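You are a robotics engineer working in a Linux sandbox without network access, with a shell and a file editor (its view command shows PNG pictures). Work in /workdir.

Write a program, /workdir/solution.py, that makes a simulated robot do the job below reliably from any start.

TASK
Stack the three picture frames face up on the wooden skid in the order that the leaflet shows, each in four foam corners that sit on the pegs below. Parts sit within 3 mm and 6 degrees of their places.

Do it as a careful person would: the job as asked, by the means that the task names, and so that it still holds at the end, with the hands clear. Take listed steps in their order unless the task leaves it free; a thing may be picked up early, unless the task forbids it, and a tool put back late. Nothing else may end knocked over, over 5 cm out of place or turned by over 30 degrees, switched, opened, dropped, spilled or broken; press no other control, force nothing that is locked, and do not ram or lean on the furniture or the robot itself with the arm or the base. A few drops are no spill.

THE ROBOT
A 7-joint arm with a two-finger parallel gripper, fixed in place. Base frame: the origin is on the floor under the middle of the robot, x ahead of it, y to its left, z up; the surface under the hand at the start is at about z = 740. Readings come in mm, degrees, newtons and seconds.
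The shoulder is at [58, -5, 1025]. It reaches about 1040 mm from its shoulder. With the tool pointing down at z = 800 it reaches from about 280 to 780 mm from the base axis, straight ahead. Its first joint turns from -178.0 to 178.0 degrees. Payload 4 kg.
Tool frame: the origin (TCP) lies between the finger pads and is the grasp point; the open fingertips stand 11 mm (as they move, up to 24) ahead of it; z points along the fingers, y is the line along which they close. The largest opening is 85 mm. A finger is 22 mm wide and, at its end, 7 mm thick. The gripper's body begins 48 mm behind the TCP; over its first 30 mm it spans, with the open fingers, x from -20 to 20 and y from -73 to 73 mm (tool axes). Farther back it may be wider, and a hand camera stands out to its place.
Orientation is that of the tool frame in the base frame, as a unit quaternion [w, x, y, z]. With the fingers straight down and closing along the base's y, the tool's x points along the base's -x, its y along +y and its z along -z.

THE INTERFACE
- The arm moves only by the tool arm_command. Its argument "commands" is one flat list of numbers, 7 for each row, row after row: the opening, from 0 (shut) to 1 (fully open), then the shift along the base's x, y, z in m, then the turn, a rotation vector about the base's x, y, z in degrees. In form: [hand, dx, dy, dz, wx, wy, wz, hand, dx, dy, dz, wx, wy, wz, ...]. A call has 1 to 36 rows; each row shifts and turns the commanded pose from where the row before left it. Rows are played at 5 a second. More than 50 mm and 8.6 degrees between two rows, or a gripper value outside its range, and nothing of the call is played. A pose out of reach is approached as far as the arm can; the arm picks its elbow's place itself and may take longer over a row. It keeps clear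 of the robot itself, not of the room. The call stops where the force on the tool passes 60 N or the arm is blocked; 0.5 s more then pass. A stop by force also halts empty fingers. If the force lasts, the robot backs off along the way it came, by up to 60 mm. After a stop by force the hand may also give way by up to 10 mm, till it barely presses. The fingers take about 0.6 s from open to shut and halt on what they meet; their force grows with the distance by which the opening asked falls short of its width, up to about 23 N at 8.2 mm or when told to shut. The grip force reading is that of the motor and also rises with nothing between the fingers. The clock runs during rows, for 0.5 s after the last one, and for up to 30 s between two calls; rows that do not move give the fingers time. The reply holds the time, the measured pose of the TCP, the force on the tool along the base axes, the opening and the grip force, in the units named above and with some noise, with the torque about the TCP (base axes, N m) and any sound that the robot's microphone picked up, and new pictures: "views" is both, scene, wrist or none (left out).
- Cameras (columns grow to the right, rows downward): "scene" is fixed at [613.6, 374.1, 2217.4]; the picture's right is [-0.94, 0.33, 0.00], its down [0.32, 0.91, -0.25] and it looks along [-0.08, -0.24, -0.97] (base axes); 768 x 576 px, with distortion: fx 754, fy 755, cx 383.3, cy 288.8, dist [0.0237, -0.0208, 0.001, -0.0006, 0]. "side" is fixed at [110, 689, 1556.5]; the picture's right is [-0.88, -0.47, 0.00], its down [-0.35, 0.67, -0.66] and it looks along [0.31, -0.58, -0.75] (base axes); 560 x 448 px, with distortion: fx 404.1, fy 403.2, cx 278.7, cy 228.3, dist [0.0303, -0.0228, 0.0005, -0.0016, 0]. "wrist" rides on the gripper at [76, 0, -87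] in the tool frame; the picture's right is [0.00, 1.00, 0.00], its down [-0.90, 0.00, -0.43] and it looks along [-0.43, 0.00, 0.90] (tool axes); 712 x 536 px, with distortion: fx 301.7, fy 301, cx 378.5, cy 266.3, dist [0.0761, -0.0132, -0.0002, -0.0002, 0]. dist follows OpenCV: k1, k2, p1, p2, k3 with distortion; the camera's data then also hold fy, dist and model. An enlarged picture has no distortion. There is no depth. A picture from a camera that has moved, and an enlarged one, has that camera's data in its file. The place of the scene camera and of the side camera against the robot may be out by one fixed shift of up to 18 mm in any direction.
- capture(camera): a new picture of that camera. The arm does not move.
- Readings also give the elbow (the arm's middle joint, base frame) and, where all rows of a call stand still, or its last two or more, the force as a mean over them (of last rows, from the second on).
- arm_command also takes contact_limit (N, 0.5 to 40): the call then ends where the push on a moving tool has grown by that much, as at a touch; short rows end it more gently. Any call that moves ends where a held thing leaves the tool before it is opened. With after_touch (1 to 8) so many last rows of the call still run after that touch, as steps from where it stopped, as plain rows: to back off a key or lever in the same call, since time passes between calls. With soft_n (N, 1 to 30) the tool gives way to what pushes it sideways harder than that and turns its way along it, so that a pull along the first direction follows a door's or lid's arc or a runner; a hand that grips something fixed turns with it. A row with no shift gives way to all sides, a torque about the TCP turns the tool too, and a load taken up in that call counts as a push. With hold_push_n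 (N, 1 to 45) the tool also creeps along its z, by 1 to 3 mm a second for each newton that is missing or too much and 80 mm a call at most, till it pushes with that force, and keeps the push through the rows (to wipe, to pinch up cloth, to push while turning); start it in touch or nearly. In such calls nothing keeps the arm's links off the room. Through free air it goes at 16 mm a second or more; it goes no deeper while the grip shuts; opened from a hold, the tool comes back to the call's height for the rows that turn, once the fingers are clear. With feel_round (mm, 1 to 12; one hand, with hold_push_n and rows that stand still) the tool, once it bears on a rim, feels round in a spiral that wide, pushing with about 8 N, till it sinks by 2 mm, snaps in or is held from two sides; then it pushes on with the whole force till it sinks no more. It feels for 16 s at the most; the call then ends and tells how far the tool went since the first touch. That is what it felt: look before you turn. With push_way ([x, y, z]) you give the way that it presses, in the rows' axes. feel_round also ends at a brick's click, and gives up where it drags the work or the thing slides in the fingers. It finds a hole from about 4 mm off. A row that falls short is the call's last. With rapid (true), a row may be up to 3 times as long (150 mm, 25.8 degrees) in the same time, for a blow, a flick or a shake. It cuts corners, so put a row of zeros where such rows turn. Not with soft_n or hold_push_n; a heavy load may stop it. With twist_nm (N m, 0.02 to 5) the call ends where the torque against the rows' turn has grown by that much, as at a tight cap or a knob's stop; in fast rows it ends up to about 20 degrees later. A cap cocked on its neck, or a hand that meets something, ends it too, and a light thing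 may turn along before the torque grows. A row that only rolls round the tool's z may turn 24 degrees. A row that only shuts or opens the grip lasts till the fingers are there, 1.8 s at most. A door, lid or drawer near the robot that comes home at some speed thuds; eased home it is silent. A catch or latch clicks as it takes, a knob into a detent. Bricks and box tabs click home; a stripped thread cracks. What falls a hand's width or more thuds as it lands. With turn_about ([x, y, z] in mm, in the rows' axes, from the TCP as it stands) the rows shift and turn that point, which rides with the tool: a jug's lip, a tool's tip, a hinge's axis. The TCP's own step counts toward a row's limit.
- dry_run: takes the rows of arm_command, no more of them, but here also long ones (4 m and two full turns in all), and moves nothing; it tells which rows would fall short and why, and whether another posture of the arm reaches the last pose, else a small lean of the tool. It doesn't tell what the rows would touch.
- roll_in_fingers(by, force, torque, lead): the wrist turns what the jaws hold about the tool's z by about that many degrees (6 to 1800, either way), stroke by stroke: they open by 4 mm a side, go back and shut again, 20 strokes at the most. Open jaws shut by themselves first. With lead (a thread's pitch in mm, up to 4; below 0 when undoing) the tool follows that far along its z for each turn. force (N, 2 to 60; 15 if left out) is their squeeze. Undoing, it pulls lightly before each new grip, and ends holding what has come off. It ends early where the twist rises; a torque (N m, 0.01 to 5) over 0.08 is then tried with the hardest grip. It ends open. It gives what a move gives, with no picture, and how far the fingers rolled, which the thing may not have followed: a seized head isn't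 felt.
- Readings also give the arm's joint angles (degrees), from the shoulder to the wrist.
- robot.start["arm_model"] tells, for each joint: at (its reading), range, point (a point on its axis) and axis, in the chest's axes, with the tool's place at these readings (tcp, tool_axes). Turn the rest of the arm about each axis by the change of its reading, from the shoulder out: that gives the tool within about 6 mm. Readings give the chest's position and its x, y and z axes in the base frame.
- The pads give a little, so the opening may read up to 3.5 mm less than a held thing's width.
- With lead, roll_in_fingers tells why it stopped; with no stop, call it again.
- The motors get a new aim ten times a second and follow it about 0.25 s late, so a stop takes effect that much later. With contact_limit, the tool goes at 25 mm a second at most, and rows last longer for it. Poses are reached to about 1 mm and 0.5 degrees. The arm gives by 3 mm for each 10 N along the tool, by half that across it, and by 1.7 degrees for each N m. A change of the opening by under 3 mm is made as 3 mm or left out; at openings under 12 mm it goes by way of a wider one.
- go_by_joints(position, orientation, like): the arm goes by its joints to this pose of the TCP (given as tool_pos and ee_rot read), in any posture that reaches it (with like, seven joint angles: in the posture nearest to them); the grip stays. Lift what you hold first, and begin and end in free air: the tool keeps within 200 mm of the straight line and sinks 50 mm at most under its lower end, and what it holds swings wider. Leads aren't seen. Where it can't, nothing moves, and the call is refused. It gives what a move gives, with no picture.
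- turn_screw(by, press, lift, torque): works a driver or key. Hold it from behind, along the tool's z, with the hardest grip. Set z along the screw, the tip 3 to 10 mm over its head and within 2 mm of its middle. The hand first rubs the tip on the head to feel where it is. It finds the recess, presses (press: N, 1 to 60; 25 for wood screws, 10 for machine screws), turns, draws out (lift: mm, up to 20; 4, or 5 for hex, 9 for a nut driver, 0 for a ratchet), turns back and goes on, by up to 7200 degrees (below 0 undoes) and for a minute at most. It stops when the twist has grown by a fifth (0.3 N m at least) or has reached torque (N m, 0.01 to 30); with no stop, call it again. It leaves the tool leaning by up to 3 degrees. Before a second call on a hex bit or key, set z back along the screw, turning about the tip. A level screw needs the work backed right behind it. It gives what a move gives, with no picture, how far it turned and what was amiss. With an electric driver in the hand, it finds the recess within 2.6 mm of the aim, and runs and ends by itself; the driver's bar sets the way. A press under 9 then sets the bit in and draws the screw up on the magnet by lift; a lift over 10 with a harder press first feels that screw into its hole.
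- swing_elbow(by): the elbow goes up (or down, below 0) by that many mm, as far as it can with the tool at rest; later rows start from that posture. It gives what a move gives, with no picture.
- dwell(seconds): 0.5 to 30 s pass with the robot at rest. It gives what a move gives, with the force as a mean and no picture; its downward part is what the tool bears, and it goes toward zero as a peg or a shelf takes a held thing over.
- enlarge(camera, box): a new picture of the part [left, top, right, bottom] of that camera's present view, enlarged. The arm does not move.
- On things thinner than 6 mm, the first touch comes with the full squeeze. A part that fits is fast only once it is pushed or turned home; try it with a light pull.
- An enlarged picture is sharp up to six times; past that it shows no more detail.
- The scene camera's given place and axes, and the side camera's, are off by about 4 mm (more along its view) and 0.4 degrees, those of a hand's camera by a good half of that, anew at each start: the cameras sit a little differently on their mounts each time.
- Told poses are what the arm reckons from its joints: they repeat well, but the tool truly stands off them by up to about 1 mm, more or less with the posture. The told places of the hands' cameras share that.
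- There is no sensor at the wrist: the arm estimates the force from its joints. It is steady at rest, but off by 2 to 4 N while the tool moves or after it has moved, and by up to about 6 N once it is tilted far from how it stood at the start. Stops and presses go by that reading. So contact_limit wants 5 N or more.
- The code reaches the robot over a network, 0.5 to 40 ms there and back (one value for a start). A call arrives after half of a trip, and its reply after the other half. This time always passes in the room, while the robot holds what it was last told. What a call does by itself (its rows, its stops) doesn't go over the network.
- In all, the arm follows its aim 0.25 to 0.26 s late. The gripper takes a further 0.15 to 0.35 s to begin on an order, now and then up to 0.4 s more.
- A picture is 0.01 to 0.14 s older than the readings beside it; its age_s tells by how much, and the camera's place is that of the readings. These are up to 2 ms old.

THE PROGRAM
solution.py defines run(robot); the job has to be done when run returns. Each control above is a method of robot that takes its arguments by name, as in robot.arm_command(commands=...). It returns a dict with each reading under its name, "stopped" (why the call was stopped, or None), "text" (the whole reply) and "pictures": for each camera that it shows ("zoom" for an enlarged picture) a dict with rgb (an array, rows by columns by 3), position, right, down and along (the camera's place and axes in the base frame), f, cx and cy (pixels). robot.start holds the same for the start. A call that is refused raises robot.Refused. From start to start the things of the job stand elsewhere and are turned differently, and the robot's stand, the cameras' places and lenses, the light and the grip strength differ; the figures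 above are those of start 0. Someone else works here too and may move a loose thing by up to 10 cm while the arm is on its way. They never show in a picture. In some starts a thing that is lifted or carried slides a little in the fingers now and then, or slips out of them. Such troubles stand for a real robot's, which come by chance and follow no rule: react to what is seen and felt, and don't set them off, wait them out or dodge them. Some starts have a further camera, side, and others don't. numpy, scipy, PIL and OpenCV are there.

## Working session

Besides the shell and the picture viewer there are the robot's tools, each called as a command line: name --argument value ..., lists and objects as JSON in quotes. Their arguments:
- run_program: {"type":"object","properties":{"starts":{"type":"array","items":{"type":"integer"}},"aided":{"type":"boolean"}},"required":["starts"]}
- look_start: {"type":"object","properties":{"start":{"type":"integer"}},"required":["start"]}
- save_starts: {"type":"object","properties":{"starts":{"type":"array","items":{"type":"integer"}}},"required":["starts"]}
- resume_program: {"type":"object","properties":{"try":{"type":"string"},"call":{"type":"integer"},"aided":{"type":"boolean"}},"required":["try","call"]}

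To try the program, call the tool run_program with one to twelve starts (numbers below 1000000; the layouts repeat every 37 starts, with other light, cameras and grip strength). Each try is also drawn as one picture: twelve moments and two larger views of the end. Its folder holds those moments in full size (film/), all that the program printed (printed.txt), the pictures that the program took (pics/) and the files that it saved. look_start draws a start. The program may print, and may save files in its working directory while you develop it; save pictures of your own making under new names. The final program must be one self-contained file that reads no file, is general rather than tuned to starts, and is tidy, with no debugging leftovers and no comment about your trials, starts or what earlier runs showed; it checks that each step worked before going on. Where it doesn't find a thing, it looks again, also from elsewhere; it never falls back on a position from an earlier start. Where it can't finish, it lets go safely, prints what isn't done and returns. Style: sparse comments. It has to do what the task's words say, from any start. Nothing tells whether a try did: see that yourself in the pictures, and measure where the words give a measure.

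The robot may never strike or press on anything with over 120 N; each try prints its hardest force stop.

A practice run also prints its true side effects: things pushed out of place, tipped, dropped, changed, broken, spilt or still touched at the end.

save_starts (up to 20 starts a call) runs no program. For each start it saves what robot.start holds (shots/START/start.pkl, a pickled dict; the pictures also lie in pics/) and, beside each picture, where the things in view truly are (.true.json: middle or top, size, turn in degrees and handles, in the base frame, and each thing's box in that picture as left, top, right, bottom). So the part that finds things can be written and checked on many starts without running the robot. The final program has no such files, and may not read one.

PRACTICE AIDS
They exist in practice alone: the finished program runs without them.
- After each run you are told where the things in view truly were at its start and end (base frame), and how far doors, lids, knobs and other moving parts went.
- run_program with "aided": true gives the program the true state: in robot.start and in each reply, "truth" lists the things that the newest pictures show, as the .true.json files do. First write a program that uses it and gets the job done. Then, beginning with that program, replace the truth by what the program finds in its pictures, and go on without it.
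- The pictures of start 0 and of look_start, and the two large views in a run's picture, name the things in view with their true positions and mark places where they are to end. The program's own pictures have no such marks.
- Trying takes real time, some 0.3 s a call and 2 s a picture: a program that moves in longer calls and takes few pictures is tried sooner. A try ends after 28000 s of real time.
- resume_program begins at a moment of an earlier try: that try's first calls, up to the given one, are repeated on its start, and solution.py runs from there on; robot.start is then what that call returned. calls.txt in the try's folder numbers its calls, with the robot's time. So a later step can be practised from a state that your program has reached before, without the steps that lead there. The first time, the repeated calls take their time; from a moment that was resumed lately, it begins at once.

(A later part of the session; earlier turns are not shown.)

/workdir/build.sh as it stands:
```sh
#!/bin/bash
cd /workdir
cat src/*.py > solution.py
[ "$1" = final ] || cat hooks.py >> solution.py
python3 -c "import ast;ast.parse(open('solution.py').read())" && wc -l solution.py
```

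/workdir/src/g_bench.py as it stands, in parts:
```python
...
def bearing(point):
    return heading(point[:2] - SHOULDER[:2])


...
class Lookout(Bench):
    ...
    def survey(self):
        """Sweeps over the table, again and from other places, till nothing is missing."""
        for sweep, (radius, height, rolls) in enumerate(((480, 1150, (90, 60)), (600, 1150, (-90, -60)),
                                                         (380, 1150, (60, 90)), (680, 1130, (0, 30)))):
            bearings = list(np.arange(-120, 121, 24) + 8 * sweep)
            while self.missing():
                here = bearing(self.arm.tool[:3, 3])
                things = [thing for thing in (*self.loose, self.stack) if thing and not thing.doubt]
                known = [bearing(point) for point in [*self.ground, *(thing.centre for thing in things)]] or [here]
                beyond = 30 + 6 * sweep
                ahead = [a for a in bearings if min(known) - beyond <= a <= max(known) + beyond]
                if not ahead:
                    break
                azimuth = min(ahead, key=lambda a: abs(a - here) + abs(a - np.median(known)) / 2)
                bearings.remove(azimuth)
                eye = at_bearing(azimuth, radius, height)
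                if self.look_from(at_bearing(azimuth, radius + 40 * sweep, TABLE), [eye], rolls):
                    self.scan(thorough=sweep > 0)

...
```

```bash
cd /workdir && cat src/a_geom.py src/b_parts.py src/f_arm.py hooks.py
```

```text
"""Stacks three picture frames in foam corners on a skid, in the order of the leaflet.

Lengths are in mm, angles in degrees, poses are 4x4 matrices in the base frame.
"""
import collections
import contextlib
import functools
import itertools

import cv2
import numpy as np
from scipy.linalg import block_diag
from scipy.spatial import ConvexHull
from scipy.spatial.transform import Rotation

UP = np.array([0.0, 0.0, 1.0])


# ---------------------------------------------------------------- geometry

def rot(axis, angle):
    c, s = np.cos(np.radians(angle)), np.sin(np.radians(angle))
    i, j = {"x": (1, 2), "y": (2, 0), "z": (0, 1)}[axis]
    R = np.eye(3)
    R[i, i], R[i, j], R[j, i], R[j, j] = c, -s, s, c
    return R


def from_rotvec(vector):
    return Rotation.from_rotvec(vector, degrees=True).as_matrix()


def to_rotvec(R):
    return Rotation.from_matrix(R).as_rotvec(degrees=True)


def pose(R=None, p=(0, 0, 0)):
    T = np.eye(4)
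    if R is not None:
        T[:3, :3] = R
    T[:3, 3] = p
    return T


def inverse(T):
    return np.linalg.inv(T)


def apply(T, points):
    return np.asarray(points, float) @ T[:3, :3].T + T[:3, 3]


def shifted(T, by):
    return pose(T[:3, :3], T[:3, 3] + by)


def nudged(T, step):
    """T shifted by step[:3] and turned about its origin by step[3:], in base axes."""
    return pose(from_rotvec(step[3:]) @ T[:3, :3], T[:3, 3] + step[:3])


def difference(A, B):
    """The step that nudges A into B."""
    return np.r_[B[:3, 3] - A[:3, 3], to_rotvec(B[:3, :3] @ A[:3, :3].T)]


def norm(v):
    return np.linalg.norm(v, axis=-1)


def unit(v):
    return v / np.maximum(norm(v), 1e-9)[..., None]


def tilt_of(T):
    return np.degrees(np.arccos(np.clip(T[2, 2], -1, 1)))


def lean_of(T):
    """How far a tool leans from pointing straight down."""
    return 180 - tilt_of(T)


def heading(v):
    return np.degrees(np.arctan2(v[1], v[0]))


def box(xs, ys, zs):
    return np.array(list(itertools.product(xs, ys, zs)), float)


def ring(x, y, z):
    return [(-x, -y, z), (x, -y, z), (x, y, z), (-x, y, z), (-x, -y, z)]


class Shape:
    """Convex solids, sample points along their edges, and the extra berth that the hand gives them."""

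    def __init__(self, spacing=3.0, berth=0.0):
        self.spacing, self.berth = spacing, berth
        self.solids, self.hulls, self.balls = [], [], []
        self.vertices = np.zeros((0, 3))
        self.points = np.zeros((0, 3))
        self.tangents = np.zeros((0, 3))
        self.weights = np.zeros(0)

    def add_solid(self, vertices):
        self.solids.append(np.unique(ConvexHull(vertices).equations.round(6), axis=0))
        self.hulls.append(vertices)
        self.balls.append((vertices.mean(axis=0), norm(vertices - vertices.mean(axis=0)).max()))
        self.vertices = np.vstack([self.vertices, vertices])

    def add_samples(self, points, tangents, weight):
        self.points = np.vstack([self.points, points])
        self.tangents = np.vstack([self.tangents, np.broadcast_to(tangents, points.shape)])
        self.weights = np.r_[self.weights, np.broadcast_to(weight, len(points))]

    def add_edges(self, chain, weight=1.0):
        chain = np.array(chain, float)
        for a, b in zip(chain, chain[1:]):
            count = max(1, int(norm(b - a) / self.spacing))
            along = (np.arange(count)[:, None] + 0.75) / (count + 0.5)
            self.add_samples(a + along * (b - a), unit(b - a), weight)

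    def add_circle(self, centre, radius, weight):
        angles = np.arange(12) * np.pi / 6
        spokes = np.c_[np.cos(angles), np.sin(angles), 0 * angles]
        self.add_samples(spokes * radius + centre, np.cross(UP, spokes), weight)
        return spokes * radius + centre

    def add_peg(self, x, y, z):
        foot = self.add_circle((x, y, z), PEG_RADIUS, 0.3)
        tip = self.add_circle((x, y, z + PEG_HEIGHT), PEG_TIP_RADIUS, 0.6)
        self.add_solid(np.vstack([foot, foot + UP * PEG_SHANK, tip]))

    def add_shape(self, other, T, with_edges):
        back = inverse(T)
        self.solids += [planes @ back for planes in other.solids]
        self.hulls += [apply(T, hull) for hull in other.hulls]
        self.balls += [(apply(T, centre), radius) for centre, radius in other.balls]
        self.vertices = np.vstack([self.vertices, apply(T, other.vertices)])
        if with_edges:
            self.add_samples(apply(T, other.points), other.tangents @ T[:3, :3].T, other.weights)

    def middle(self):
        return (self.vertices.min(axis=0) + self.vertices.max(axis=0)) / 2

    def radius(self):
        return norm(self.vertices - self.middle).max()

    def hides(self, points, eye):
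        """Which points are hidden from the eye; both are in the shape's own frame."""
        hidden = np.zeros(len(points), bool)
        rays = unit(points - eye)
        for planes, (centre, radius) in zip(self.solids, self.balls):
            near = ~hidden & ((rays @ (centre - eye)) ** 2 > norm(centre - eye) ** 2 - radius ** 2)
            if near.any():
                start = points[near] @ planes[:, :3].T + planes[:, 3] + 0.05
                slope = (eye - points[near]) @ planes[:, :3].T + 1e-9
                enters = np.where(slope < 0, -start / slope, 0).max(axis=1).clip(min=0)
                leaves = np.where(slope > 0, -start / slope, 1).min(axis=1).clip(max=1)
                hidden[near] = enters < leaves
        return hidden

    def distance(self, points):
        """A lower bound of each point's distance from the shape, negative inside."""
        return np.min([(points @ s[:, :3].T + s[:, 3]).max(axis=1) for s in self.solids], axis=0)


# ---------------------------------------------------------------- the parts

TABLE, BOARD = 740.0, 6.0
PEG_RADIUS, PEG_TIP_RADIUS, PEG_SHANK, PEG_HEIGHT = 3.9, 2.6, 3.0, 7.1
CORNER_WIDTH, CORNER_HEIGHT, CORNER_FLOOR = 48.0, 31.0, 14.0
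CORNER_PEGS = [(-16.5, 11.0), (11.0, -16.5)]
ROUNDING = 0.2
BAR_WIDTH = 22.0
SKID_HEIGHT = 27.0
LEAFLET_LEAN = 60.0
LEAFLET_STEPS = [(134, 244), (0, 156), (-136, 69)]
COLOURS = ("black", "red", "gold")
PARTS = [*COLOURS, *["corner"] * 12]


def title(name):
    return f"{name} frame" if name in COLOURS else name


def corner_shape():
    """Origin under the middle; the walls stand along -x and -y."""
    shape = Shape(2.5)
    h, top, floor = CORNER_WIDTH / 2 - ROUNDING, CORNER_HEIGHT - ROUNDING, CORNER_FLOOR
    wall, rim, bevel = -9.2, -11.3, 25.7
    shape.add_solid(box((-h, h), (-h, h), (0, floor)))
    section = [(-h, 0), (wall, 0), (wall, bevel), (rim, top), (-h, top)]
    for order, peg in zip(([0, 1, 2], [1, 0, 2]), CORNER_PEGS):
        shape.add_solid(np.array([(x, y, z) for x, z in section for y in (-h, h)])[:, order])
        for weight, chain in (
                (1.0, [(-h, -h, top), (-h, h, top), (rim, h, top), (wall, h, bevel), (wall, h, floor), (h, h, floor)]),
                (1.0, [(-h, h, 0), (-h, h, top)]),
                (0.8, [(-h, -h, 0), (-h, h, 0), (h, h, 0)]),
                (0.3, [(rim, rim, top), (rim, h, top)]),
                (0.2, [(wall, wall, floor), (wall, h, floor)])):
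            shape.add_edges(np.array(chain)[:, order], weight)
        shape.add_peg(*peg, CORNER_HEIGHT)
        shape.add_circle((*peg, 0), 4.4, 0.8)
    shape.add_edges([(-h, -h, 0), (-h, -h, top)])
    shape.add_edges([(h, h, 0), (h, h, floor)])
    return shape


def frame_shape():
    """Origin under the middle, face up, the long bars along x."""
    shape = Shape(5.0)
    for section in ([(0, 0), (0, 15), (1, 16), (7, 16), (9, 14), (9, 0)],
                    [(8, 0), (8, 14), (BAR_WIDTH, 10.5), (BAR_WIDTH, 0)]):
        for k in range(4):
            shape.add_solid(np.array([ring(80 - d, 60 - d, z)[k + j] for d, z in section for j in (0, 1)]))
    for inset, z, weight in ((0, 0, 0.6), (0, 15, 1.0), (1, 16, 0.3), (7, 16, 0.6), (9, 14, 0.6),
                             (17, 12, 0.4), (BAR_WIDTH, 11, 1.0), (BAR_WIDTH, 0, 0.3)):
        shape.add_edges(ring(80 - inset, 60 - inset, z), weight)
    return shape


def corner_slots(level):
    """The four corner poses of a level, in the skid's frame."""
    return [pose(rot("z", 90 * k), point) for k, point in enumerate(ring(71.8, 51.8, level * CORNER_HEIGHT)[:4])]


def frame_slot(level):
    return pose(p=(0, 0, level * CORNER_HEIGHT + CORNER_FLOOR))


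def skid_shape():
    """Origin in the middle of the deck."""
    shape = Shape(4.0)
    shape.add_solid(box((-105, 105), (-85, 85), (-SKID_HEIGHT, 0)))
    shape.add_edges(ring(105, 85, 0))
    for slot, peg in itertools.product(corner_slots(0), CORNER_PEGS):
        shape.add_peg(*apply(slot, (*peg, 0)))
    return shape


def on_sheet(right, up):
    """Leaflet frame: origin in the middle of its foot, x away from the reader, y to the reader's left."""
    right, up = np.broadcast_arrays(right, up)
    return np.stack([up, -right, 0 * up], axis=-1) @ rot("y", -LEAFLET_LEAN).T


def leaflet_shape():
    shape = Shape(10.0, berth=9.0)
    sheet = on_sheet([-212, 212, 212, -212, -212], [0, 0, 303, 303, 0])
    shape.add_solid(np.vstack([sheet, box([300], (-212, 212), [0])]))
    shape.add_edges(sheet)
    return shape


def column_shape():
    """The robot's own base."""
    shape = Shape()
    shape.add_solid(np.array([rot("z", angle) @ (65, 0, z) for angle in range(0, 360, 45) for z in (-300, 70)]))
    return shape


CORNER, FRAME, SKID, LEAFLET, COLUMN = corner_shape(), frame_shape(), skid_shape(), leaflet_shape(), column_shape()

# Points inside the parts, at which their colours are read.
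CORES = {CORNER: np.vstack([box(*[(-18, -9, 0, 9, 18)] * 2, [7]), box([-18], (-18, -6, 6, 18), (16, 25)),
                            box((-6, 6, 18), [-18], (16, 25))]),
         FRAME: np.vstack([np.linspace(a, b, 20) for inset in (5, 9, 13, 17)
                           for a, b in itertools.pairwise(ring(80 - inset, 60 - inset, 15 - inset / 4))])}

# The sides on which a part can lie, each with the number of turns that bring it upright.
RESTS = {CORNER: [((0, 0, -1), 0), ((-1, 0, 0), 1), ((0, -1, 0), 1), ((1, 0, 0), 1), ((0, 1, 0), 1),
                  ((-0.16, -0.16, 0.97), 2), ((0.37, 0.37, 0.85), 2)],
         FRAME: [((0, 0, -1), 0)]}


def finger_reach(opening):
    """How far the fingertips stand ahead of the TCP."""
    return float(np.interp(opening, [0, 14, 30, 48, 62, 85], [24.2, 24.2, 23.2, 21.3, 18.0, 10.6]))


@functools.lru_cache(maxsize=None)
def hand_shape(opening):
    """The hand in the tool frame; its samples are points to test for clearance."""
    shape = Shape()
    gap, tip = opening / 2, finger_reach(opening)
    knuckle = 58 + 0.18 * opening
    sections = [(11, gap, gap + 7.5, tip), (11, gap, gap + 13, tip - 19), (14, gap, gap + 22, tip - 38),
                (20, gap * 0.7, knuckle, -52), (20, 0, knuckle, -85)]
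    solids = [box((-20, 20), (-40, 40), (-85, -48)), box((-38, 38), (-43, 43), (-140, -78)),
              box((-65, -35), (-25, 25), (-135, -68)), box((30, 85), (-47, 47), (-180, -135))]
    for side, pair in itertools.product((-1, 1), zip(sections, sections[1:])):
        solids.append(np.vstack([box((-x, x), (side * near, side * far), [z]) for x, near, far, z in pair]))
    for solid in solids:
        shape.add_solid(solid)
    camera = box((60, 105), (-18, 18), (-125, -80))
    for solid in [*solids, camera]:
        shape.add_samples(filled_box(solid), UP, 1.0)
    for z in np.linspace(-350, -135, 8):
        shape.add_circle((0, 0, z), 52, 1.0)
    return shape


def filled_box(vertices):
    """A lattice over a solid that is given by its eight vertices in binary order."""
    count = 5 if np.ptp(vertices, axis=0).max() > 60 else 4
    shares = np.linspace(0, 1, count)
    blend = np.c_[1 - shares, shares]
    lattice = np.einsum("ai,bj,ck,ijkd->abcd", blend, blend, blend, vertices.reshape(2, 2, 2, 3))
    outer = np.ones((count,) * 3, bool)
    outer[1:-1, 1:-1, 1:-1] = False
    return lattice[outer]


# ---------------------------------------------------------------- the robot

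class Trouble(Exception):
    """A step did not work."""


class NoWay(Trouble):
    """The hand cannot get to a pose."""


class DeadEnd(Trouble):
    """A thing that is needed is not to be had; trying again seldom helps."""


class Arm:
    """The robot's controls, in poses and views."""

    def __init__(self, robot):
        self.robot = robot
        self.note(robot.start)
        self.asked = WIDE_OPEN
        self.lens = robot.start["pictures"].get("wrist") or robot.capture(camera="wrist")["pictures"]["wrist"]
        self.told_mount = inverse(self.tool) @ told_camera(self.lens)
        self.mount = self.told_mount

    def note(self, reply):
        self.tool = pose(Rotation.from_quat(np.roll(reply["ee_rot"], -1)).as_matrix(), reply["tool_pos"])
        self.opening, self.grip_force = reply["opening"], reply["grip_force"]
        self.joints = np.array(reply["joint angles"])
        return reply["stopped"]

    def call(self, control, **arguments):
        try:
            return getattr(self.robot, control)(**arguments)
        except self.robot.Refused as refusal:
            raise Trouble(f"{control} was refused ({refusal})") from refusal

    def play(self, steps, **options):
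        rows = [[self.asked / WIDE_OPEN, *step[:3] / 1000, *step[3:]] for step in steps]
        for first in range(0, len(rows), 36):
            commands = [float(value) for row in rows[first:first + 36] for value in row]
            if stopped := self.note(self.call("arm_command", commands=commands, **options)):
                return stopped
        return None

    def follow(self, path, pace=35.0, **options):
        """Moves through the poses; returns why it was stopped, if it was."""
        steps = []
        for a, b in zip([self.tool, *path], path):
            step = difference(a, b)
            count = int(max(norm(step[:3]) / pace, norm(step[3:]) / 8)) + 1
            steps += [step / count] * count
        return self.play(steps + [np.zeros(6)], **options)

    def settle(self, goal, within=0.55):
        """Works off what a move has left over."""
        for _ in range(2):
            step = difference(self.tool, goal)
            if norm(step[:2]) < within and abs(step[2]) < 1.5 and norm(step[3:]) < 0.6:
                return
            self.follow([goal])

    def set_opening(self, opening):
        if opening != self.asked:
            self.asked = opening
            self.play([np.zeros(6)] * 4)

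    def is_gripping(self):
        return self.opening > self.asked + 1.3 or self.grip_force > 2.5

    def go_by_joints(self, goal):
        """Goes to the goal with the elbow up, where the arm can."""
        joints = joints_for(goal)
        orientation = np.roll(Rotation.from_matrix(goal[:3, :3]).as_quat(), 1)
        if joints is not None:
            with contextlib.suppress(Trouble):
                self.note(self.call("go_by_joints", position=goal[:3, 3].tolist(), orientation=orientation.tolist(),
                                    like=joints.tolist()))

    def is_at(self, goal):
        step = difference(self.tool, goal)
        return norm(step[:3]) < 5 and norm(step[3:]) < 3

    def view_of(self, picture):
        camera = self.tool @ self.mount @ inverse(self.tool @ self.told_mount) @ told_camera(picture)
        return View(picture, camera, [(hand_shape(round(self.opening)), self.tool)])

    def look(self):
        return self.view_of(self.call("capture", camera="wrist")["pictures"]["wrist"])

    def zoom(self, points):
        """An enlarged view round the points."""
        wide = View(self.lens, self.tool @ self.mount)
        pixels, size = wide.project(points), np.array([wide.width, wide.height])
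        low, high = pixels.min(axis=0).clip(0, size), pixels.max(axis=0).clip(0, size)
        half = size / 2 * np.clip(((high - low + 24) / size).max(), 0.2, 1)
        middle = ((low + high) / 2).clip(half, size - half)
        bounds = [int(value) for value in (*(middle - half), *(middle + half))]
        return self.view_of(self.call("enlarge", camera="wrist", box=bounds)["pictures"]["zoom"])

    def viewpoint(self, target, eye, side):
        """The tool pose that shows the target clear of the fingers, with the camera on the given side."""
        sight = unit(target - eye)
        across = unit(np.cross(sight, rot("z", side)[:, 0]))
        R = np.c_[np.cross(across, sight), across, sight] @ rot("y", 10)
        return pose(R, eye - R @ self.mount[:3, 3])




# ================================================================ DEV HOOKS
import time, pickle, traceback, sys, os, re
np.set_printoptions(suppress=True, precision=1, linewidth=200)
_log = None
_S = {"n": 0, "arm": None, "calls": 0, "t0": time.time(), "clock": 0, "aided": False, "count": collections.Counter()}
def L(*a):
    global _log
    if _log is None: _log = open("log.txt", "w")
    print(f"[{_S['calls']:3d} {_S['clock']:6.1f} {time.process_time():5.0f}]", *a, file=_log, flush=True)
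def ps(T): return f"{T[:3,3]} yaw {heading(T[:,0]):.1f} tilt {tilt_of(T):.1f}"
class _Robot:
    def __init__(s, r): s.r = r; s.start = r.start; s.Refused = r.Refused
    def __getattr__(s, name):
        f = getattr(s.r, name)
        def call(**k):
            try: out = f(**k)
            except s.r.Refused as e:
                L("REFUSED", name, e); raise
            _S["calls"] += 1; _S["clock"] = out.get("clock", _S["clock"]); _S["truth"] = out.get("truth")
            if name not in ("capture", "enlarge"):
                extra = [l for l in out["text"].split("\n") if l and not any(l.startswith(x) for x in ("clock", "tool_pos", "ee_rot", "contact_f", "wrist_t", "opening", "grip_f", "joint a", "elbow", "chest", "mean f", "truth"))]
                L("  .", name[:5], len(k.get("commands", [])) // 7, np.array(out["tool_pos"]), "F", out["contact_force"], "op", out["opening"], out["grip_force"], np.array(out["joint angles"]).round().astype(int), " | ".join(extra)[:170])
            return out
        return call
_view_of = Arm.view_of
def view_of(s, picture):
    v = _view_of(s, picture); _S["n"] += 1; v.n = _S["n"]
    pic = {k: x for k, x in picture.items() if k != "rgb"}
    pic["png"] = cv2.imencode(".jpg", v.rgb, [cv2.IMWRITE_JPEG_QUALITY, 97, cv2.IMWRITE_JPEG_SAMPLING_FACTOR, cv2.IMWRITE_JPEG_SAMPLING_FACTOR_444])[1]
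    j = _S.get("job")
    st = dict(loose=[(t.name, t.T) for t in j.loose], placed=[(t.name, t.T) for t in j.placed], stack=j.stack and j.stack.T, leaflet=j.leaflet and j.leaflet.T, held=j.held and j.held.name, in_hand=j.in_hand, width=j.grasp and j.grasp.width, ground=j.ground)
    pickle.dump(dict(pic=pic, camera=v.camera, tool=s.tool, opening=s.opening, mount=s.mount, state=st, call=_S["calls"], truth=_S.get("truth")), open(f"v{v.n:03d}.pkl", "wb"))
    return v
Arm.view_of = view_of
_refine = refine
def refine(view, shape, T, *a, **k):
    F = _refine(view, shape, T, *a, **k)
    who = sys._getframe(1).f_code.co_name
    if who not in ("<listcomp>", "<genexpr>", "fits_near"):
        L("   fit", who, "v", view.n, f"sup {F.support:.2f} share {F.share:.2f}", ps(F.T), "d", difference(T, F.T))
    return F
_fits_near = fits_near
def fits_near(view, shape, guesses, *a, **k):
    Fs = _fits_near(view, shape, guesses, *a, **k); F = Fs[0]
    L("   best", sys._getframe(1).f_code.co_name, "v", view.n, "C" if shape is CORNER else "F", f"sup {F.support:.2f} share {F.share:.2f}", ps(F.T))
    return Fs
_fit_mount = fit_mount
def fit_mount(views, tools, mount, skid):
    r = _fit_mount(views, tools, mount, skid); L("   mount", np.round(difference(mount, r[0]), 2).tolist(), ps(r[1]), round(r[2], 2)); return r
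def _show(x):
    if isinstance(x, Thing): return f"<{x.name}{'?'*x.doubt} {ps(x.T)}>"
    if isinstance(x, Plan): return f"<plan w{x.grasp.width} o{x.grasp.opening} c{x.grasp.cost:.1f} lean {lean_of(x.tool):.0f} roll {to_polar(x.tool)[3]:.0f} slot {None if x.slot is None else x.slot[:3,3]}>"
    if isinstance(x, np.ndarray): return ps(x) if x.shape == (4, 4) else str(x)
    if isinstance(x, (list, tuple)): return "[" + ", ".join(_show(y) for y in x[:3]) + "]"
    if isinstance(x, Grasp): return f"w{x.width} o{x.opening} c{x.cost:.1f}"
    if isinstance(x, Shape): return 'C' if x is CORNER else 'F'
    if isinstance(x, View): return f"v{x.n}"
    return str(x)
def _wrap(cls, name):
    f = getattr(cls, name)
    def g(s, *a, **k):
        L(">", name, *[_show(x) for x in a]); _S["count"][name] += 1
        if _S["aided"] and "inject" in globals(): inject(s, name, _S["count"][name], *a)
        before = list(s.loose); doubt = name == 'locate' and a[0].doubt
        try: r = f(s, *a, **k)
        except Trouble as e:
            L("! TROUBLE in", name, e); raise
        if r is not None: L("<", name, _show(r))
        if name == "locate" and (a[0].doubt or doubt): L("  now", _show(a[0]))
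        if name == "scan":
            if s.missing() or before != s.loose: L("  missing", dict(s.missing()), "GONE" if any(t not in s.loose for t in before) else "", *[_show(t) for t in before if t not in s.loose], "NEW" if any(t not in before for t in s.loose) else "", *[_show(t) for t in s.loose if t not in before])
        return r
    setattr(cls, name, g)
for _n in "survey scan calibrate read_leaflet choose take put set_down press_home let_go find_stack locate add_to_stack take_stock check_stack look_around loosen stand_down".split():
    if hasattr(Job, _n): _wrap(Job, _n)
_init = Job.__init__
def init(s, *a):
    _init(s, *a); _S["job"] = s
Job.__init__ = init
_print = print
def print(*a, **k):
    if "file" not in k: L("PRINT", *a)
    _print(*a, **k)
_run = run
def run(robot):
    _S["aided"] = "truth" in robot.start; L(os.getcwd(), "aided", _S["aided"])
    _S["key"] = np.round(robot.start["tool_pos"], 1).tolist(); L("key", _S["key"])
    try: _run(_Robot(robot))
    except Exception:
        print(traceback.format_exc()[-1500:])
    print("calls", _S["calls"], "clock", _S["clock"], "cpu", round(time.process_time()), "real", round(time.time() - _S["t0"]))
```

```bash
cd /workdir && python3 - <<'E'
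p='src/g_bench.py'
s=open(p).read()
old="""                known = [bearing(point) for point in [*self.ground, *(thing.centre for thing in things)]] or [here]
"""
new="""                known = [bearing(point) for point in [*self.ground, *(thing.centre for thing in things)]] or [-90, 90]
"""
assert old in s
s=s.replace(old,new)
open(p,'w').write(s)
E
python3 unused.py; awk 'length>120' src/*.py; ./build.sh; cat src/c_view.py src/d_find.py
```

```text
unused def run
longest 120
1883 solution.py
# ---------------------------------------------------------------- pictures

NARROWING = np.array([0.6, 0.5, 0.4, 0.3, 0.25, 0.2])


def told_camera(picture):
    axes = np.array([picture["right"], picture["down"], picture["along"]], float).T
    return pose(Rotation.from_matrix(axes).as_matrix(), picture["position"])


class View:
    """A picture with its camera; blockers are (shape, pose) pairs that stand in the way."""

    def __init__(self, picture, camera, blockers=()):
        self.rgb = np.ascontiguousarray(picture["rgb"], np.uint8)
        self.height, self.width = self.rgb.shape[:2]
        self.focal = np.array([picture["f"], picture.get("fy") or picture["f"]], float)
        self.centre = np.array([picture["cx"], picture["cy"]], float)
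        self.dist = np.array(picture["dist"], float) if "dist" in picture else np.zeros(5)
        self.camera = camera
        self.blockers = list(blockers)
        r, g, b = cv2.split(np.log(self.rgb.astype(np.float32) + 20))
        self.tones = cv2.merge([(r + g + b) / 3, r - g, 0.7 * (b - g)])

    @property
    def eye(self):
        return self.camera[:3, 3]

    def project(self, points):
        local = (points - self.eye) @ self.camera[:3, :3]
        depth = np.maximum(local[..., 2], 1e-3)
        x, y = (local[..., 0] / depth).clip(-9, 9), (local[..., 1] / depth).clip(-9, 9)
        if self.dist.any():
            k1, k2, p1, p2, k3 = self.dist
            r2 = np.minimum(x * x + y * y, 3.0)
            gain = 1 + r2 * (k1 + r2 * (k2 + r2 * k3))
            x, y = (x * gain + 2 * p1 * x * y + p2 * (r2 + 2 * x * x),
                    y * gain + p1 * (r2 + 2 * y * y) + 2 * p2 * x * y)
        return np.stack([x, y], axis=-1) * self.focal + self.centre

    def contains(self, pixels, border=3):
        u, v = pixels[..., 0], pixels[..., 1]
        return (u > border) & (v > border) & (u < self.width - 1 - border) & (v < self.height - 1 - border)

    def sees(self, points, others=()):
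        seen = self.contains(self.project(points))
        for shape, T in [*self.blockers, *others]:
            back = inverse(T)
            seen[seen] = ~shape.hides(apply(back, points[seen]), apply(back, self.eye))
        return seen

    def pixel_size(self, point):
        return max((point - self.eye) @ self.camera[:3, 2], 30.0) / self.focal[0]

    def sample(self, image, points):
        pixels = self.project(points).astype(np.float32)
        values = cv2.remap(image, pixels.reshape(len(pixels), -1, 2), None, cv2.INTER_LINEAR,
                           borderMode=cv2.BORDER_REPLICATE)
        return values.reshape(points.shape[:-1] + image.shape[2:])


class EdgeMatch:
    """The picture edges that lie within reach of a posed shape's visible edge samples."""

    def __init__(self, view, shape, T, reach, others=()):
        points = apply(T, shape.points)
        tangents = shape.tangents @ T[:3, :3].T
        across = np.cross(unit(points - view.eye), tangents)
        keep = view.sees(points, [(shape, T), *others]) & (norm(across) > 0.3)
        self.view, self.local, self.weights = view, shape.points[keep], shape.weights[keep]
        self.share = self.weights.sum() / shape.weights.sum()
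        self.pixel = view.pixel_size(points[keep].mean(axis=0) if keep.any() else T[:3, 3])
        self.planes, self.strength = np.zeros((0, 1, 3)), np.zeros((0, 1))
        if keep.any():
            self.scan(points[keep], tangents[keep], unit(across[keep]), reach)

    def scan(self, points, tangents, across, reach):
        step = max(0.6 * self.pixel, reach / 25)
        half = max(int(reach / step) + 4, 16)
        offsets = np.arange(-half, half + 1) * step
        smear = np.linspace(-1, 1, 5) * max(0.5, 1.5 * self.pixel)
        grid = (points[:, None, None] + offsets[:, None, None] * across[:, None, None]
                + smear[:, None] * tangents[:, None, None])
        profile = self.view.sample(self.view.tones, grid).mean(axis=2)
        slope = norm(profile[:, 4:] + 2 * profile[:, 3:-1] - 2 * profile[:, 1:-3] - profile[:, :-4]) / 3
        before, here, after = slope[:, :-2], slope[:, 1:-1], slope[:, 2:]
        grain = 2 * np.percentile(slope, 30, axis=1, keepdims=True) + 0.004
        peaks = (here >= before) & (here > after) & (np.abs(offsets[3:-3]) <= reach + step)
        height = np.where(peaks, here - grain, 0).clip(min=0)
        fraction = (before - after) / np.minimum(2 * (before - 2 * here + after), -1e-9)
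        best = np.argsort(-height, axis=1)[:, :4]
        found = np.take_along_axis(offsets[3:-3] + step * fraction.clip(-1, 1), best, axis=1)
        height = np.take_along_axis(height, best, axis=1)
        self.strength = height / (height + 0.04)
        rays = points[:, None] + found[..., None] * across[:, None] - self.view.eye
        self.planes = unit(np.cross(rays, tangents[:, None])) @ self.view.camera[:3, :3]

    def pair(self, T, spread):
        """For each sample: its place, its edge's sight plane, the miss and the trust in it."""
        points = apply(T, self.local)
        planes = self.planes @ self.view.camera[:3, :3].T
        misses = np.einsum("nkj,nj->nk", planes, points - self.view.eye)
        trust = self.strength * np.exp(-0.5 * (misses / max(spread, 0.6 * self.pixel)) ** 2)
        pick = np.arange(len(points)), trust.argmax(axis=1)
        return points, planes[pick], misses[pick], trust[pick]

    def support(self, T):
        trust = self.pair(T, 0.5)[3]
        return float(trust @ self.weights / (self.weights.sum() + 3))


def pose_slopes(points, planes, T):
    return np.c_[planes, np.radians(np.cross(points - T[:3, 3], planes))]


def squashed(T, along, share):
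    return T @ pose(np.eye(3) - share * np.outer(along, along))


Fit = collections.namedtuple("Fit", "shape T support share")


def refine(view, shape, T, reaches, slack, others=(), axes=np.eye(3), soft=np.zeros(3)):
    """Pulls a pose onto the picture's edges.

    slack is how far it may be off along and about the axes; the shape may be squashed along soft.
    """
    prior, squash = T, 0.0
    to_axes = block_diag(axes.T, axes.T, 1)
    stiffness = to_axes.T @ np.diag(1 / np.square([*slack, 0.04])) @ to_axes
    for reach in reaches:
        match = EdgeMatch(view, shape, squashed(T, soft, squash), reach, others)
        for spread in NARROWING * reach:
            points, planes, misses, trust = match.pair(squashed(T, soft, squash), spread)
            J = np.c_[pose_slopes(points, planes, T), -(planes @ T[:3, :3] @ soft) * (match.local @ soft)]
            weighted = J.T * trust * match.weights / (2 * max(spread, 0.6 * match.pixel)) ** 2
            step = np.linalg.solve(weighted @ J + stiffness,
                                   stiffness @ [*difference(T, prior), -squash] - weighted @ misses)
            T, squash = nudged(T, step[:6]), squash + step[6]
    return Fit(shape, T, match.support(squashed(T, soft, squash)), match.share)


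# ---------------------------------------------------------------- finding things

def level_grid(centre, cells, cell):
    steps = np.arange(-cells, cells + 1) * cell
    x, y = np.meshgrid(steps + centre[0], steps + centre[1], indexing="ij")
    return np.stack([x, y, 0 * x], axis=-1)


class EdgePlan:
    """A picture's edges, laid onto level planes round a centre, by height and direction."""

    BINS = 12

    def __init__(self, view, centre, cells, cell):
        self.view, self.cell = view, cell
        self.grid = level_grid(centre, cells, cell)
        self.tones = cv2.GaussianBlur(view.tones, (0, 0), max(0.5, 0.35 * cell / view.pixel_size(centre)))
        self.fields, self.responses = {}, {}

    def field(self, height):
        if height not in self.fields:
            plan = self.view.sample(self.tones, self.grid + UP * height)
            slope = cv2.Sobel(plan, -1, 0, 1, scale=0.25) + 1j * cv2.Sobel(plan, -1, 1, 0, scale=0.25)
            doubled = (slope * slope).sum(axis=2)
            self.fields[height] = doubled / (np.abs(doubled) + 0.05 ** 2)
        return self.fields[height]

    def response(self, height, direction):
        if (height, direction) not in self.responses:
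            aligned = -(self.field(height) * np.exp(-2j * np.pi * direction / self.BINS)).real
            self.responses[height, direction] = (aligned * np.abs(aligned)).astype(np.float32)
        return self.responses[height, direction]


def collides(shape, T, others):
    """Whether a good share of a part would lie inside one of the others."""
    return any(norm(apply(T, shape.middle) - apply(place, other.middle)) < shape.radius + other.radius
               and np.mean(other.distance(apply(inverse(place) @ T, CORES[shape])) < 0) > 0.2
               for other, place in others)


def search(view, shape, guesses, span, cell, count, is_possible=lambda T: True):
    """The best poses among the guesses, each shifted over the table by up to span, with their scores."""
    middles = np.array([apply(T, shape.middle) for T in guesses])
    centre = middles.mean(axis=0)
    inner, margin = int(span / cell), int((1.2 * shape.radius + np.abs(middles - centre)[:, :2].max()) / cell) + 2
    plan = EdgePlan(view, centre, inner + margin, cell)
    size = 2 * inner + 1
    some = np.arange(0, len(shape.points), 1 if len(guesses) < 100 else len(shape.points) // 170)
    found = []
    for T in guesses:
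        keep = some[~shape.hides(shape.points[some], apply(inverse(T), view.eye))]
        points, tangents = apply(T, shape.points[keep]), shape.tangents[keep] @ T[:3, :3].T
        rays = (points - view.eye) / (points - view.eye)[:, 2:]
        heights = np.round(points[:, 2] / cell / 1.5) * cell * 1.5
        points += rays * (heights - points[:, 2])[:, None]
        tangents -= rays * tangents[:, 2:]
        directions = np.round(np.arctan2(tangents[:, 1], tangents[:, 0]) / np.pi * plan.BINS) % plan.BINS
        places = (np.round((points - centre)[:, :2] / cell).astype(int) + margin).clip(0, 2 * margin)
        score = np.zeros((size, size), np.float32)
        for (i, j), height, direction, weight in zip(places, heights, directions, shape.weights[keep]):
            score += plan.response(height, direction)[i:i + size, j:j + size] * float(weight)
        score /= shape.weights[keep].sum()
        peaks = np.argwhere(score >= cv2.dilate(score, np.ones((9, 9))))
        for i, j in peaks[np.argsort(-score[tuple(peaks.T)])[:count]]:
            found.append((score[i, j], shifted(T, [(i - inner) * cell, (j - inner) * cell, 0])))
    found.sort(key=lambda item: -item[0])
    best = []
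    for score, T in found:
        steps = (difference(T, other) for _, other in best)
        if all(norm(step[:3]) > 4 * cell or norm(step[3:]) > 20 for step in steps) and is_possible(T):
            best.append((score, T))
        if len(best) == count:
            break
    return best or found[:1]


def turned(T, angles, about=(0, 0, 0)):
    """T turned about the vertical through one of its points, once for each angle."""
    pivot = apply(T, about)
    return [pose(rot("z", angle), pivot) @ shifted(T, -pivot) for angle in angles]


def chroma(rgb):
    logs = np.log(np.asarray(rgb, np.float32) + 8)
    return logs[..., 0] - logs[..., 1], logs[..., 2] - logs[..., 1]


def pale_spots(view, centre, span, height):
    """Places of pale patches as wide as a corner, those that stand out most first."""
    cell = 4.0
    grid = level_grid(centre, int(span / cell), cell) + UP * height
    pale = np.log(view.rgb.min(axis=2).astype(np.float32) + 20)
    plan = view.sample(pale, grid)
    contrast = cv2.GaussianBlur(plan, (0, 0), 13 / cell) - cv2.GaussianBlur(plan, (0, 0), 26 / cell)
    spots = grid[(contrast >= cv2.dilate(contrast, np.ones((9, 9)))) & (contrast > 0.06)]
    inner = level_grid((0, 0), 3, cell).reshape(-1, 3)
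    outer = np.array([rot("z", angle) @ (45, 0, 0) for angle in range(0, 360, 10)])

    def relief(spot):
        rim = spot + outer[view.sees(spot + outer)]
        if len(rim) < len(outer) / 3:
            return 0
        return np.percentile(view.sample(pale, spot + inner), 70) - np.percentile(view.sample(pale, rim), 60)

    return sorted((spot for spot in spots[view.sees(spots)] if relief(spot) > 0.14), key=relief, reverse=True)


def nearest_rest(shape, T):
    """How far a part leans from lying on a side, and the turns that would bring it upright from that side."""
    return min((np.degrees(np.arccos(np.clip(-T[2, :3] @ unit(np.array(down, float)), -1, 1))), turns)
               for down, turns in RESTS[shape])


def merit(fit):
    """Ranks fits; those that lie on a side are likelier than those that lean."""
    by_chance = 0.4 if fit.shape is CORNER else 0.2
    return fit.share * (fit.support - by_chance + 0.08 * (nearest_rest(fit.shape, fit.T)[0] < 4))


def jolted(view, shape, T):
    """Poses a little way off, from which a fit that has caught the wrong edges may do better."""
    centred = T @ pose(p=shape.middle)
    x, y, sight = T[:3, 0], T[:3, 1], unit(view.eye - centred[:3, 3])
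    steps = block_diag([4 * x, 4 * y, 10 * sight], [9 * x, 9 * y])
    return [nudged(centred, step) @ pose(p=-shape.middle) for step in (*steps, *-steps)]


def is_convincing(fit, least):
    """Less support will do for a frame in full view, which has many edges."""
    return fit.support > (0.38 if fit.shape is FRAME and fit.share > 0.55 else least)


def fits_near(view, shape, guesses, span, cell, others, count=3):
    """Poses near the guesses that suit the picture, the best first."""
    def is_possible(T):
        return (shape is FRAME or foam_share(view, apply(T, CORES[shape])) > 0.6) and not collides(shape, T, others)

    reaches, slack = (2.5 * cell, 1.5 * cell, 1.5), (15, 15, 15, 12, 12, 12)
    fits = [refine(view, shape, T, reaches, slack, others)
            for _, T in search(view, shape, guesses, span, cell, count, is_possible)]
    for _ in range(2):
        best = max(fits, key=merit)
        fits += [refine(view, shape, T, reaches, slack, others) for T in jolted(view, shape, best.T)]
        if best.support > 0.7:
            break
    return sorted([fit for fit in fits if is_possible(fit.T)] or fits, key=merit, reverse=True)


def resting(shape, down, place):
    """The shape's pose with its middle over a place and its side that faces down on that level."""
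    R = Rotation.align_vectors([-UP], [unit(np.array(down, float))])[0].as_matrix()
    return pose(R, [*(place - R @ shape.middle)[:2], place[2] - (shape.vertices @ R[2]).min()])


def directions(count, widest):
    """Evenly spread directions up to an angle from straight down."""
    k = np.arange(count) + 0.5
    z, angle = (1 - np.cos(np.radians(widest))) * k / count - 1, k * np.pi * (3 - np.sqrt(5))
    return np.c_[np.sqrt(1 - z * z) * np.cos(angle), np.sqrt(1 - z * z) * np.sin(angle), z]


def tumbled_fits(view, shape, places, span, others):
    """Like fits_near, for a part that lies on any of its sides or leans on something."""
    cell, step, slants = (2.0, 12, directions(110, 180)) if shape is CORNER else (3.0, 4, directions(30, 60))
    fits = []
    for downs, angles in (([down for down, _ in RESTS[shape]], range(0, 360, 4)), (slants, range(0, 360, step))):
        guesses = [T for place, down in itertools.product(places, downs)
                   for T in turned(resting(shape, down, place), angles, shape.middle)]
        fits += fits_near(view, shape, guesses, span, cell, others, 8)
    return sorted(fits, key=merit, reverse=True)


def is_foam(pixels):
    red, blue = chroma(pixels)
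    return (np.abs(red) < 0.14) & (np.abs(blue) < 0.2) & (pixels.min(axis=-1) > 70)


def foam_share(view, points):
    return is_foam(view.sample(view.rgb, points)).mean()


def foam_patches(view, skid, parts):
    """Points in line with foam on or round the skid that none of the parts explains, the widest patch first."""
    mask = np.zeros((view.height, view.width), np.uint8)
    hulls = [(apply(T, hull), shape is not CORNER) for shape, T in parts for hull in shape.hulls]
    hulls.append((apply(skid, box((-140, 140), (-120, 120), [0])), True))
    for hull, is_dark in sorted(hulls, key=lambda item: item[0][:, 2].max()):
        cv2.fillConvexPoly(mask, cv2.convexHull(view.project(hull).astype(np.int32)), int(is_dark))
    pale = view.rgb.min(axis=2)
    mask &= is_foam(view.rgb) & (pale > 0.8 * np.percentile(pale, 99))
    grid = level_grid(skid[:, 3], 100, 2.0) + UP * (skid[2, 3] + CORNER_HEIGHT)
    plan = view.sample(mask.astype(np.float32), grid) * view.contains(view.project(grid))
    cover = cv2.GaussianBlur(cv2.morphologyEx(plan, cv2.MORPH_OPEN, np.ones((3, 3))), (0, 0), 6)
    peaks = (cover >= cv2.dilate(cover, np.ones((35, 35)))) & (cover > 0.35)
    return grid[peaks][np.argsort(-cover[peaks])]


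def colour_name(red, blue):
    return "red" if red > 0.35 else "gold" if blue < -0.18 else "black"


def name_by_colour(view, shape, T, others):
    points = apply(T, CORES[shape])
    points = points[view.sees(points, others)]
    if len(points) < len(CORES[shape]) / 5:
        return None
    if shape is CORNER:
        return "corner" if foam_share(view, points) > 0.45 else None
    red, blue = chroma(view.sample(view.rgb, points))
    return colour_name(np.median(red), np.percentile(blue, 25))


def step_patch(T, right, up):
    """Points on the leaflet that cover the frame which a step adds."""
    return apply(T, on_sheet(*np.mgrid[right - 36:right + 36:0.7, up - 12:up + 12:0.7])).reshape(-1, 3)


def ink_colour(view, points):
    if view.sees(points).mean() < 0.95:
        return None
    pixels = view.sample(view.rgb, points).astype(float)
    pixels = pixels[np.argsort(pixels.min(axis=1))]
    ink, paper = pixels[:len(pixels) // 10].mean(axis=0), pixels[-len(pixels) // 4:].mean(axis=0)
    return colour_name(*chroma(220 * ink / paper)) if ink.min() < 0.75 * paper.min() else None


def levelled(skid):
    return pose(rot("z", heading(skid[:, 0])), [*skid[:2, 3], TABLE + SKID_HEIGHT])


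def fit_mount(views, tools, mount, skid):
    """The camera's pose on the hand, and the skid's, from views of the skid from several sides."""
    told, level = mount, levelled(skid)
    stiffness = np.diag(1 / np.square([30, 30, 0.3, 0.05, 0.05, 10, 3, 3, 3, 0.3, 0.3, 0.3]))
    cameras = [inverse(tool @ mount) @ view.camera for tool, view in zip(tools, views)]
    for reach in (10, 6, 3, 1.5):
        matches = [EdgeMatch(view, SKID, skid, reach) for view in views]
        for spread in NARROWING * reach:
            normal, pull = stiffness.copy(), stiffness @ np.r_[difference(skid, level), difference(mount, told)]
            for match, tool in zip(matches, tools):
                points, planes, misses, trust = match.pair(skid, spread)
                J = np.c_[pose_slopes(points, planes, skid),
                          -pose_slopes(points, planes, tool @ mount) @ np.kron(np.eye(2), tool[:3, :3])]
                weighted = J.T * trust * match.weights / (2 * max(spread, 0.8)) ** 2
                normal, pull = normal + weighted @ J, pull - weighted @ misses
            step = np.linalg.solve(normal, pull)
            skid, mount = nudged(skid, step[:6]), nudged(mount, step[6:])
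            for view, tool, camera in zip(views, tools, cameras):
                view.camera = tool @ mount @ camera
    return mount, skid, min(match.support(skid) for match in matches)
```

```bash
cd /workdir && cat src/e_reach.py; cat lg.sh tab.py t27.py; ls runs
```

```text
# ---------------------------------------------------------------- reach and clearance

SHOULDER = np.array([60.0, 0.0, 1025.0])
UPPER_ARM, FOREARM, HAND_LENGTH = 420.8, 314.5, 309.5
JOINT_LOW = np.array([-150, -120, -1, 14, -125, 10, -160])
JOINT_HIGH = np.array([150, 120, 1, 143, 125, 110, 160])
WIDE_OPEN = 85.0


def joints_for(T):
    """Joint angles with the elbow straight up, or None where the pose is out of easy reach."""
    wrist = T[:3, 3] - HAND_LENGTH * T[:3, 2] - SHOULDER
    cosine = (wrist @ wrist - UPPER_ARM ** 2 - FOREARM ** 2) / (2 * UPPER_ARM * FOREARM)
    if abs(cosine) > 1:
        return None
    elbow = np.degrees(np.arccos(cosine))
    bend = heading([UPPER_ARM + FOREARM * cosine, FOREARM * np.sqrt(1 - cosine ** 2)])
    base, shoulder = heading(wrist), heading([wrist[2], norm(wrist[:2])]) - bend
    M = (rot("z", base) @ rot("y", shoulder + elbow)).T @ T[:3, :3] @ rot("z", 180)
    joints = np.array([base, shoulder, 0, elbow, -heading(M[:, 2]), tilt_of(M), -heading([-M[2, 0], M[2, 1]])])
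    return joints if np.all((joints > JOINT_LOW) & (joints < JOINT_HIGH)) else None


def strain(T):
    """A cost that grows as a pose nears the joints' limits."""
    joints = joints_for(T)
    if joints is None:
        return np.inf
    room = np.minimum(joints - JOINT_LOW, JOINT_HIGH - joints)[3:]
    return float(np.square((1 - room / [12, 40, 15, 50]).clip(min=0)).sum())


def forearm_points(T):
    base, shoulder = joints_for(T)[:2]
    elbow = SHOULDER + rot("z", base) @ rot("y", shoulder) @ UP * UPPER_ARM
    return np.linspace(elbow, T[:3, 3] - HAND_LENGTH * T[:3, 2], 10)


def clearance(points, obstacles, horizon=70.0):
    """The least distance of the points from the obstacles, up to the horizon."""
    least = horizon
    for shape, T in obstacles:
        near = points[norm(points - apply(T, shape.middle)) < shape.radius + horizon]
        near = near[near[:, 2] < apply(T, shape.vertices)[:, 2].max() + horizon]
        if len(near):
            least = min(least, shape.distance(apply(inverse(T), near)).min() - shape.berth)
    return least


def to_polar(T):
    """Azimuth, radius, height, roll and lean of a tool pose, about the arm's first axis."""
    offset = T[:3, 3] - SHOULDER
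    R = rot("z", -heading(offset)) @ T[:3, :3]
    lean = unit(np.cross(-UP, R[:, 2])) * lean_of(T)
    return np.r_[heading(offset), norm(offset[:2]), T[2, 3], heading(from_rotvec(-lean) @ R[:, 0]), lean[:2]]


def from_polar(polar):
    azimuth, radius, height, roll, *lean = polar
    R = from_rotvec([*lean, 0]) @ rot("z", roll) @ rot("x", 180)
    return pose(rot("z", azimuth), SHOULDER * [1, 1, 0]) @ pose(R, [radius, 0, height])


def polar_path(stops):
    path = []
    for a, b in zip(stops, stops[1:]):
        sweep = np.radians(b[0] - a[0]) * max(a[1], b[1])
        turn = abs(b[0] - a[0] + b[3] - a[3]) + norm(b[4:] - a[4:])
        count = int(np.ceil(max(norm([sweep, *(b - a)[1:3]]) / 30, turn / 7, abs(b[3] - a[3]) / 8)))
        path += [from_polar(polar) for polar in np.linspace(a, b, count + 1)[1:]]
    return path


def raised(polar, level):
    """The pose lifted to a level, and drawn in as far as that takes."""
    high = polar.copy()
    high[2] = max(polar[2], level)
    while high[2] > polar[2] and high[1] > 550 and strain(from_polar(high)) > 2:
        high[1] -= 15
    return high


def routes(start, goal):
    """Paths that rise, swing round the arm's base and come down; the low ones first."""
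    a, b = to_polar(start), to_polar(goal)
    for level in np.arange(min(a[2], b[2]), 1200, 30.0):
        high_a, high_b = raised(a, level), raised(b, level)
        yield polar_path([a, high_a, high_b, b])
        for radius in (480, 380):
            near_a, near_b = high_a.copy(), high_b.copy()
            near_a[1], near_b[1] = min(a[1], radius + 4 * norm(a[4:])), min(b[1], radius + 4 * norm(b[4:]))
            yield polar_path([a, high_a, near_a, near_b, high_b, b])
        middle = (high_a + high_b) / 2
        middle[1], middle[4:] = 500, 0
        yield polar_path([a, high_a, middle, high_b, b])


def backed(T, by):
    return T @ pose(p=(0, 0, -by))


def way_out(tool):
    """Poses from a grasp to free air: back along the fingers, then up."""
    return [tool, backed(tool, 30), shifted(backed(tool, 30), 40 * UP)]


Grasp = collections.namedtuple("Grasp", "tool width opening grip soft cost")


def grasps_at(point, closing, width, gaps, cost, soft=False):
    """Tool poses in a part's frame that close on a point, from every side. Foam gets a light grip."""
    closing = np.array(closing, float)
    for side, angle, gap in itertools.product((1, -1), range(-180, 180, 5), gaps):
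        y, z = side * closing, from_rotvec(closing * angle) @ -UP
        tool = backed(pose(np.c_[np.cross(y, z), y, z], point), finger_reach(width) - 11)
        yield Grasp(tool, width, width + gap, width - (3 if soft else 8), closing * soft, cost + (gaps[0] - gap) / 6)


def corner_grasps():
    grasps = []
    for order in ([0, 1, 2], [1, 0, 2]):
        for point, closing, width, cost in (((-14, 0, 18), (0, 1, 0), CORNER_WIDTH, 0),
                                            ((-6, 0, 18), (0, 1, 0), CORNER_WIDTH, 1),
                                            ((0, 0, 9), (0, 1, 0), CORNER_WIDTH, 3),
                                            ((-14, 0, 5), (0, 1, 0), CORNER_WIDTH, 4),
                                            ((-14, 0, 26), (0, 1, 0), CORNER_WIDTH, 5),
                                            ((13, 0, 7), (0, 1, 0), CORNER_WIDTH, 7),
                                            ((-16.6, 9, 28), (1, 0, 0), 15.0, 6),
                                            ((-16.6, 12, 32), (1, 0, 0), 15.0, 9)):
            grasps += grasps_at(np.array(point)[order], np.array(closing)[order], width, (16, 8), cost, soft=True)
    return grasps


def frame_grasps():
    grasps = []
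    for side, height in itertools.product((1, -1), (14.5, 18.5)):
        for along in (0, -22, 22, -42, 42):
            grasps += grasps_at((along, side * 49, height), (0, 1, 0), BAR_WIDTH, (20, 10),
                                abs(along) / 10 + (height - 14.5) / 2)
        grasps += grasps_at((side * 69, 0, height), (1, 0, 0), BAR_WIDTH, (20, 10), 3 + (height - 14.5) / 2)
    return grasps


GRASPS = {CORNER: corner_grasps(), FRAME: frame_grasps()}


#!/bin/bash
# lg.sh RUN FROMCALL TOCALL : compact log
awk -v a=$2 -v b=$3 '{c=substr($0,2,3)+0; if(c>=a&&c<=b) print}' /workdir/runs/$1/log.txt | sed -E 's/joints allow a turn[^|]*(\| )?//; s/^\[ *([0-9]+) +([0-9.]+) +[0-9]+\]/\1 \2/; s/ +/ /g; s/stopped in row ([0-9]+): the force on the tool changed.*/TOUCH r\1/; s/arm_c/a/' | cut -c1-200
import re,sys,numpy as np
for run in sys.argv[1:]:
    L=open(f'runs/{run}/log.txt').read().split('\n'); i=0; out=[]
    for i,l in enumerate(L):
        if '> press_home' in l:
            seat=np.array(re.search(r'\[([^\[\]]*)\] yaw',l).group(1).split(),float)
            j=i+1
            while j<len(L) and '< press_home' not in L[j] and 'TROUBLE' not in L[j]: j+=1
            moves=[x for x in L[i:j] if '. arm_c' in x]; fit=[x for x in L[i:j] if 'fit measure_held' in x]
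            P=[np.array(re.search(r'arm_c \d+ \[([^\]]*)\]',m).group(1).split(),float) for m in moves]
            if not fit or len(P)<3: print(l[:20],'early',L[j][20:50]); continue
            h=np.array(re.search(r'share \S+ \[([^\]]*)\]',fit[-1]).group(1).split(),float)
            end=h+P[-1]-P[1]; m=moves[-1]
            print(l[:5],seat,'end-seat',np.round(end-seat,1),re.search(r'F (\[[^\]]*\]) op (\S+)',m).groups(),re.search(r'op (\S+)',moves[1]).group(1),'TOUCH' if 'stopped in' in m else '',L[j].split()[-1], len(moves))
from dev import *
rows=[]
for run in sorted(glob.glob('runs/0*')):
    fs=sorted(glob.glob(run+'/v*.pkl'),key=lambda f:int(f.split('/v')[-1][:-4]))
    if not fs: continue
    try: d=pickle.load(open(fs[-1],'rb'))
    except Exception as e: continue
    if not isinstance(d,dict) or not d.get('truth') or 'Done' not in open(run+'/printed.txt').read(): continue
    t=d['truth']; sk=[x for x in t if 'skid' in x['name']]
    if not sk: continue
    sk=sk[0]; S=pose(rot('z',sk['yaw']),[*sk['centre'][:2],767])
    out=[]
    for x in t:
        p=apply(inverse(S),x['centre'])
        if 'corner' in x['name']:
            e=(np.abs(p[:2])-[71.8,51.8]); lvl=int(round((p[2]-19)/31)); dy=(x['yaw']-sk['yaw']+45)%90-45
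            rows.append((lvl,*e,norm(e),dy)); out.append(f"c{lvl}:{norm(e):.1f}/{dy:.0f}")
        elif 'frame' in x['name']: out.append(f"F{p[2]:.0f}:{norm(p[:2]):.1f}")
    print(run,' '.join(sorted(out)))
r=np.array(rows)
for l in range(3):
    q=r[r[:,0]==l]; print(l,len(q),'mean out',q[:,1:3].mean(0),'sd',q[:,1:3].std(0),'max',q[:,3].max(),'yaw',np.abs(q[:,4]).max())
002_start0
003_start0
004_start0
004_start1
004_start10
004_start11
004_start2
004_start3
004_start4
004_start5
004_start6
004_start7
004_start8
004_start9
005_start0
006_start1
006_start2
006_start3
007_start0
008_start1
008_start2
008_start3
008_start4
008_start5
008_start6
009_start5
009_start6
010_start10
010_start11
010_start2
010_start3
010_start5
010_start7
010_start8
010_start9
011_start12
011_start13
011_start14
011_start15
011_start16
011_start17
011_start18
011_start19
012_start37
012_start38
012_start39
012_start41
012_start43
012_start44
013_start37
013_start39
013_start41
013_start43
014_start41
014_start45
014_start46
014_start49
015_start47
015_start49
015_start52
016_start74
016_start75
016_start76
016_start77
016_start78
016_start79
016_start80
016_start81
016_start82
016_start83
016_start84
016_start85
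017_start80
018_start80
019_start80
```

```bash
cd /workdir && cp -r src bak/src_08 && sed -i 's/press_home let_go/line_up press_home let_go/' hooks.py && ./build.sh
```

```text
1883 solution.py
```

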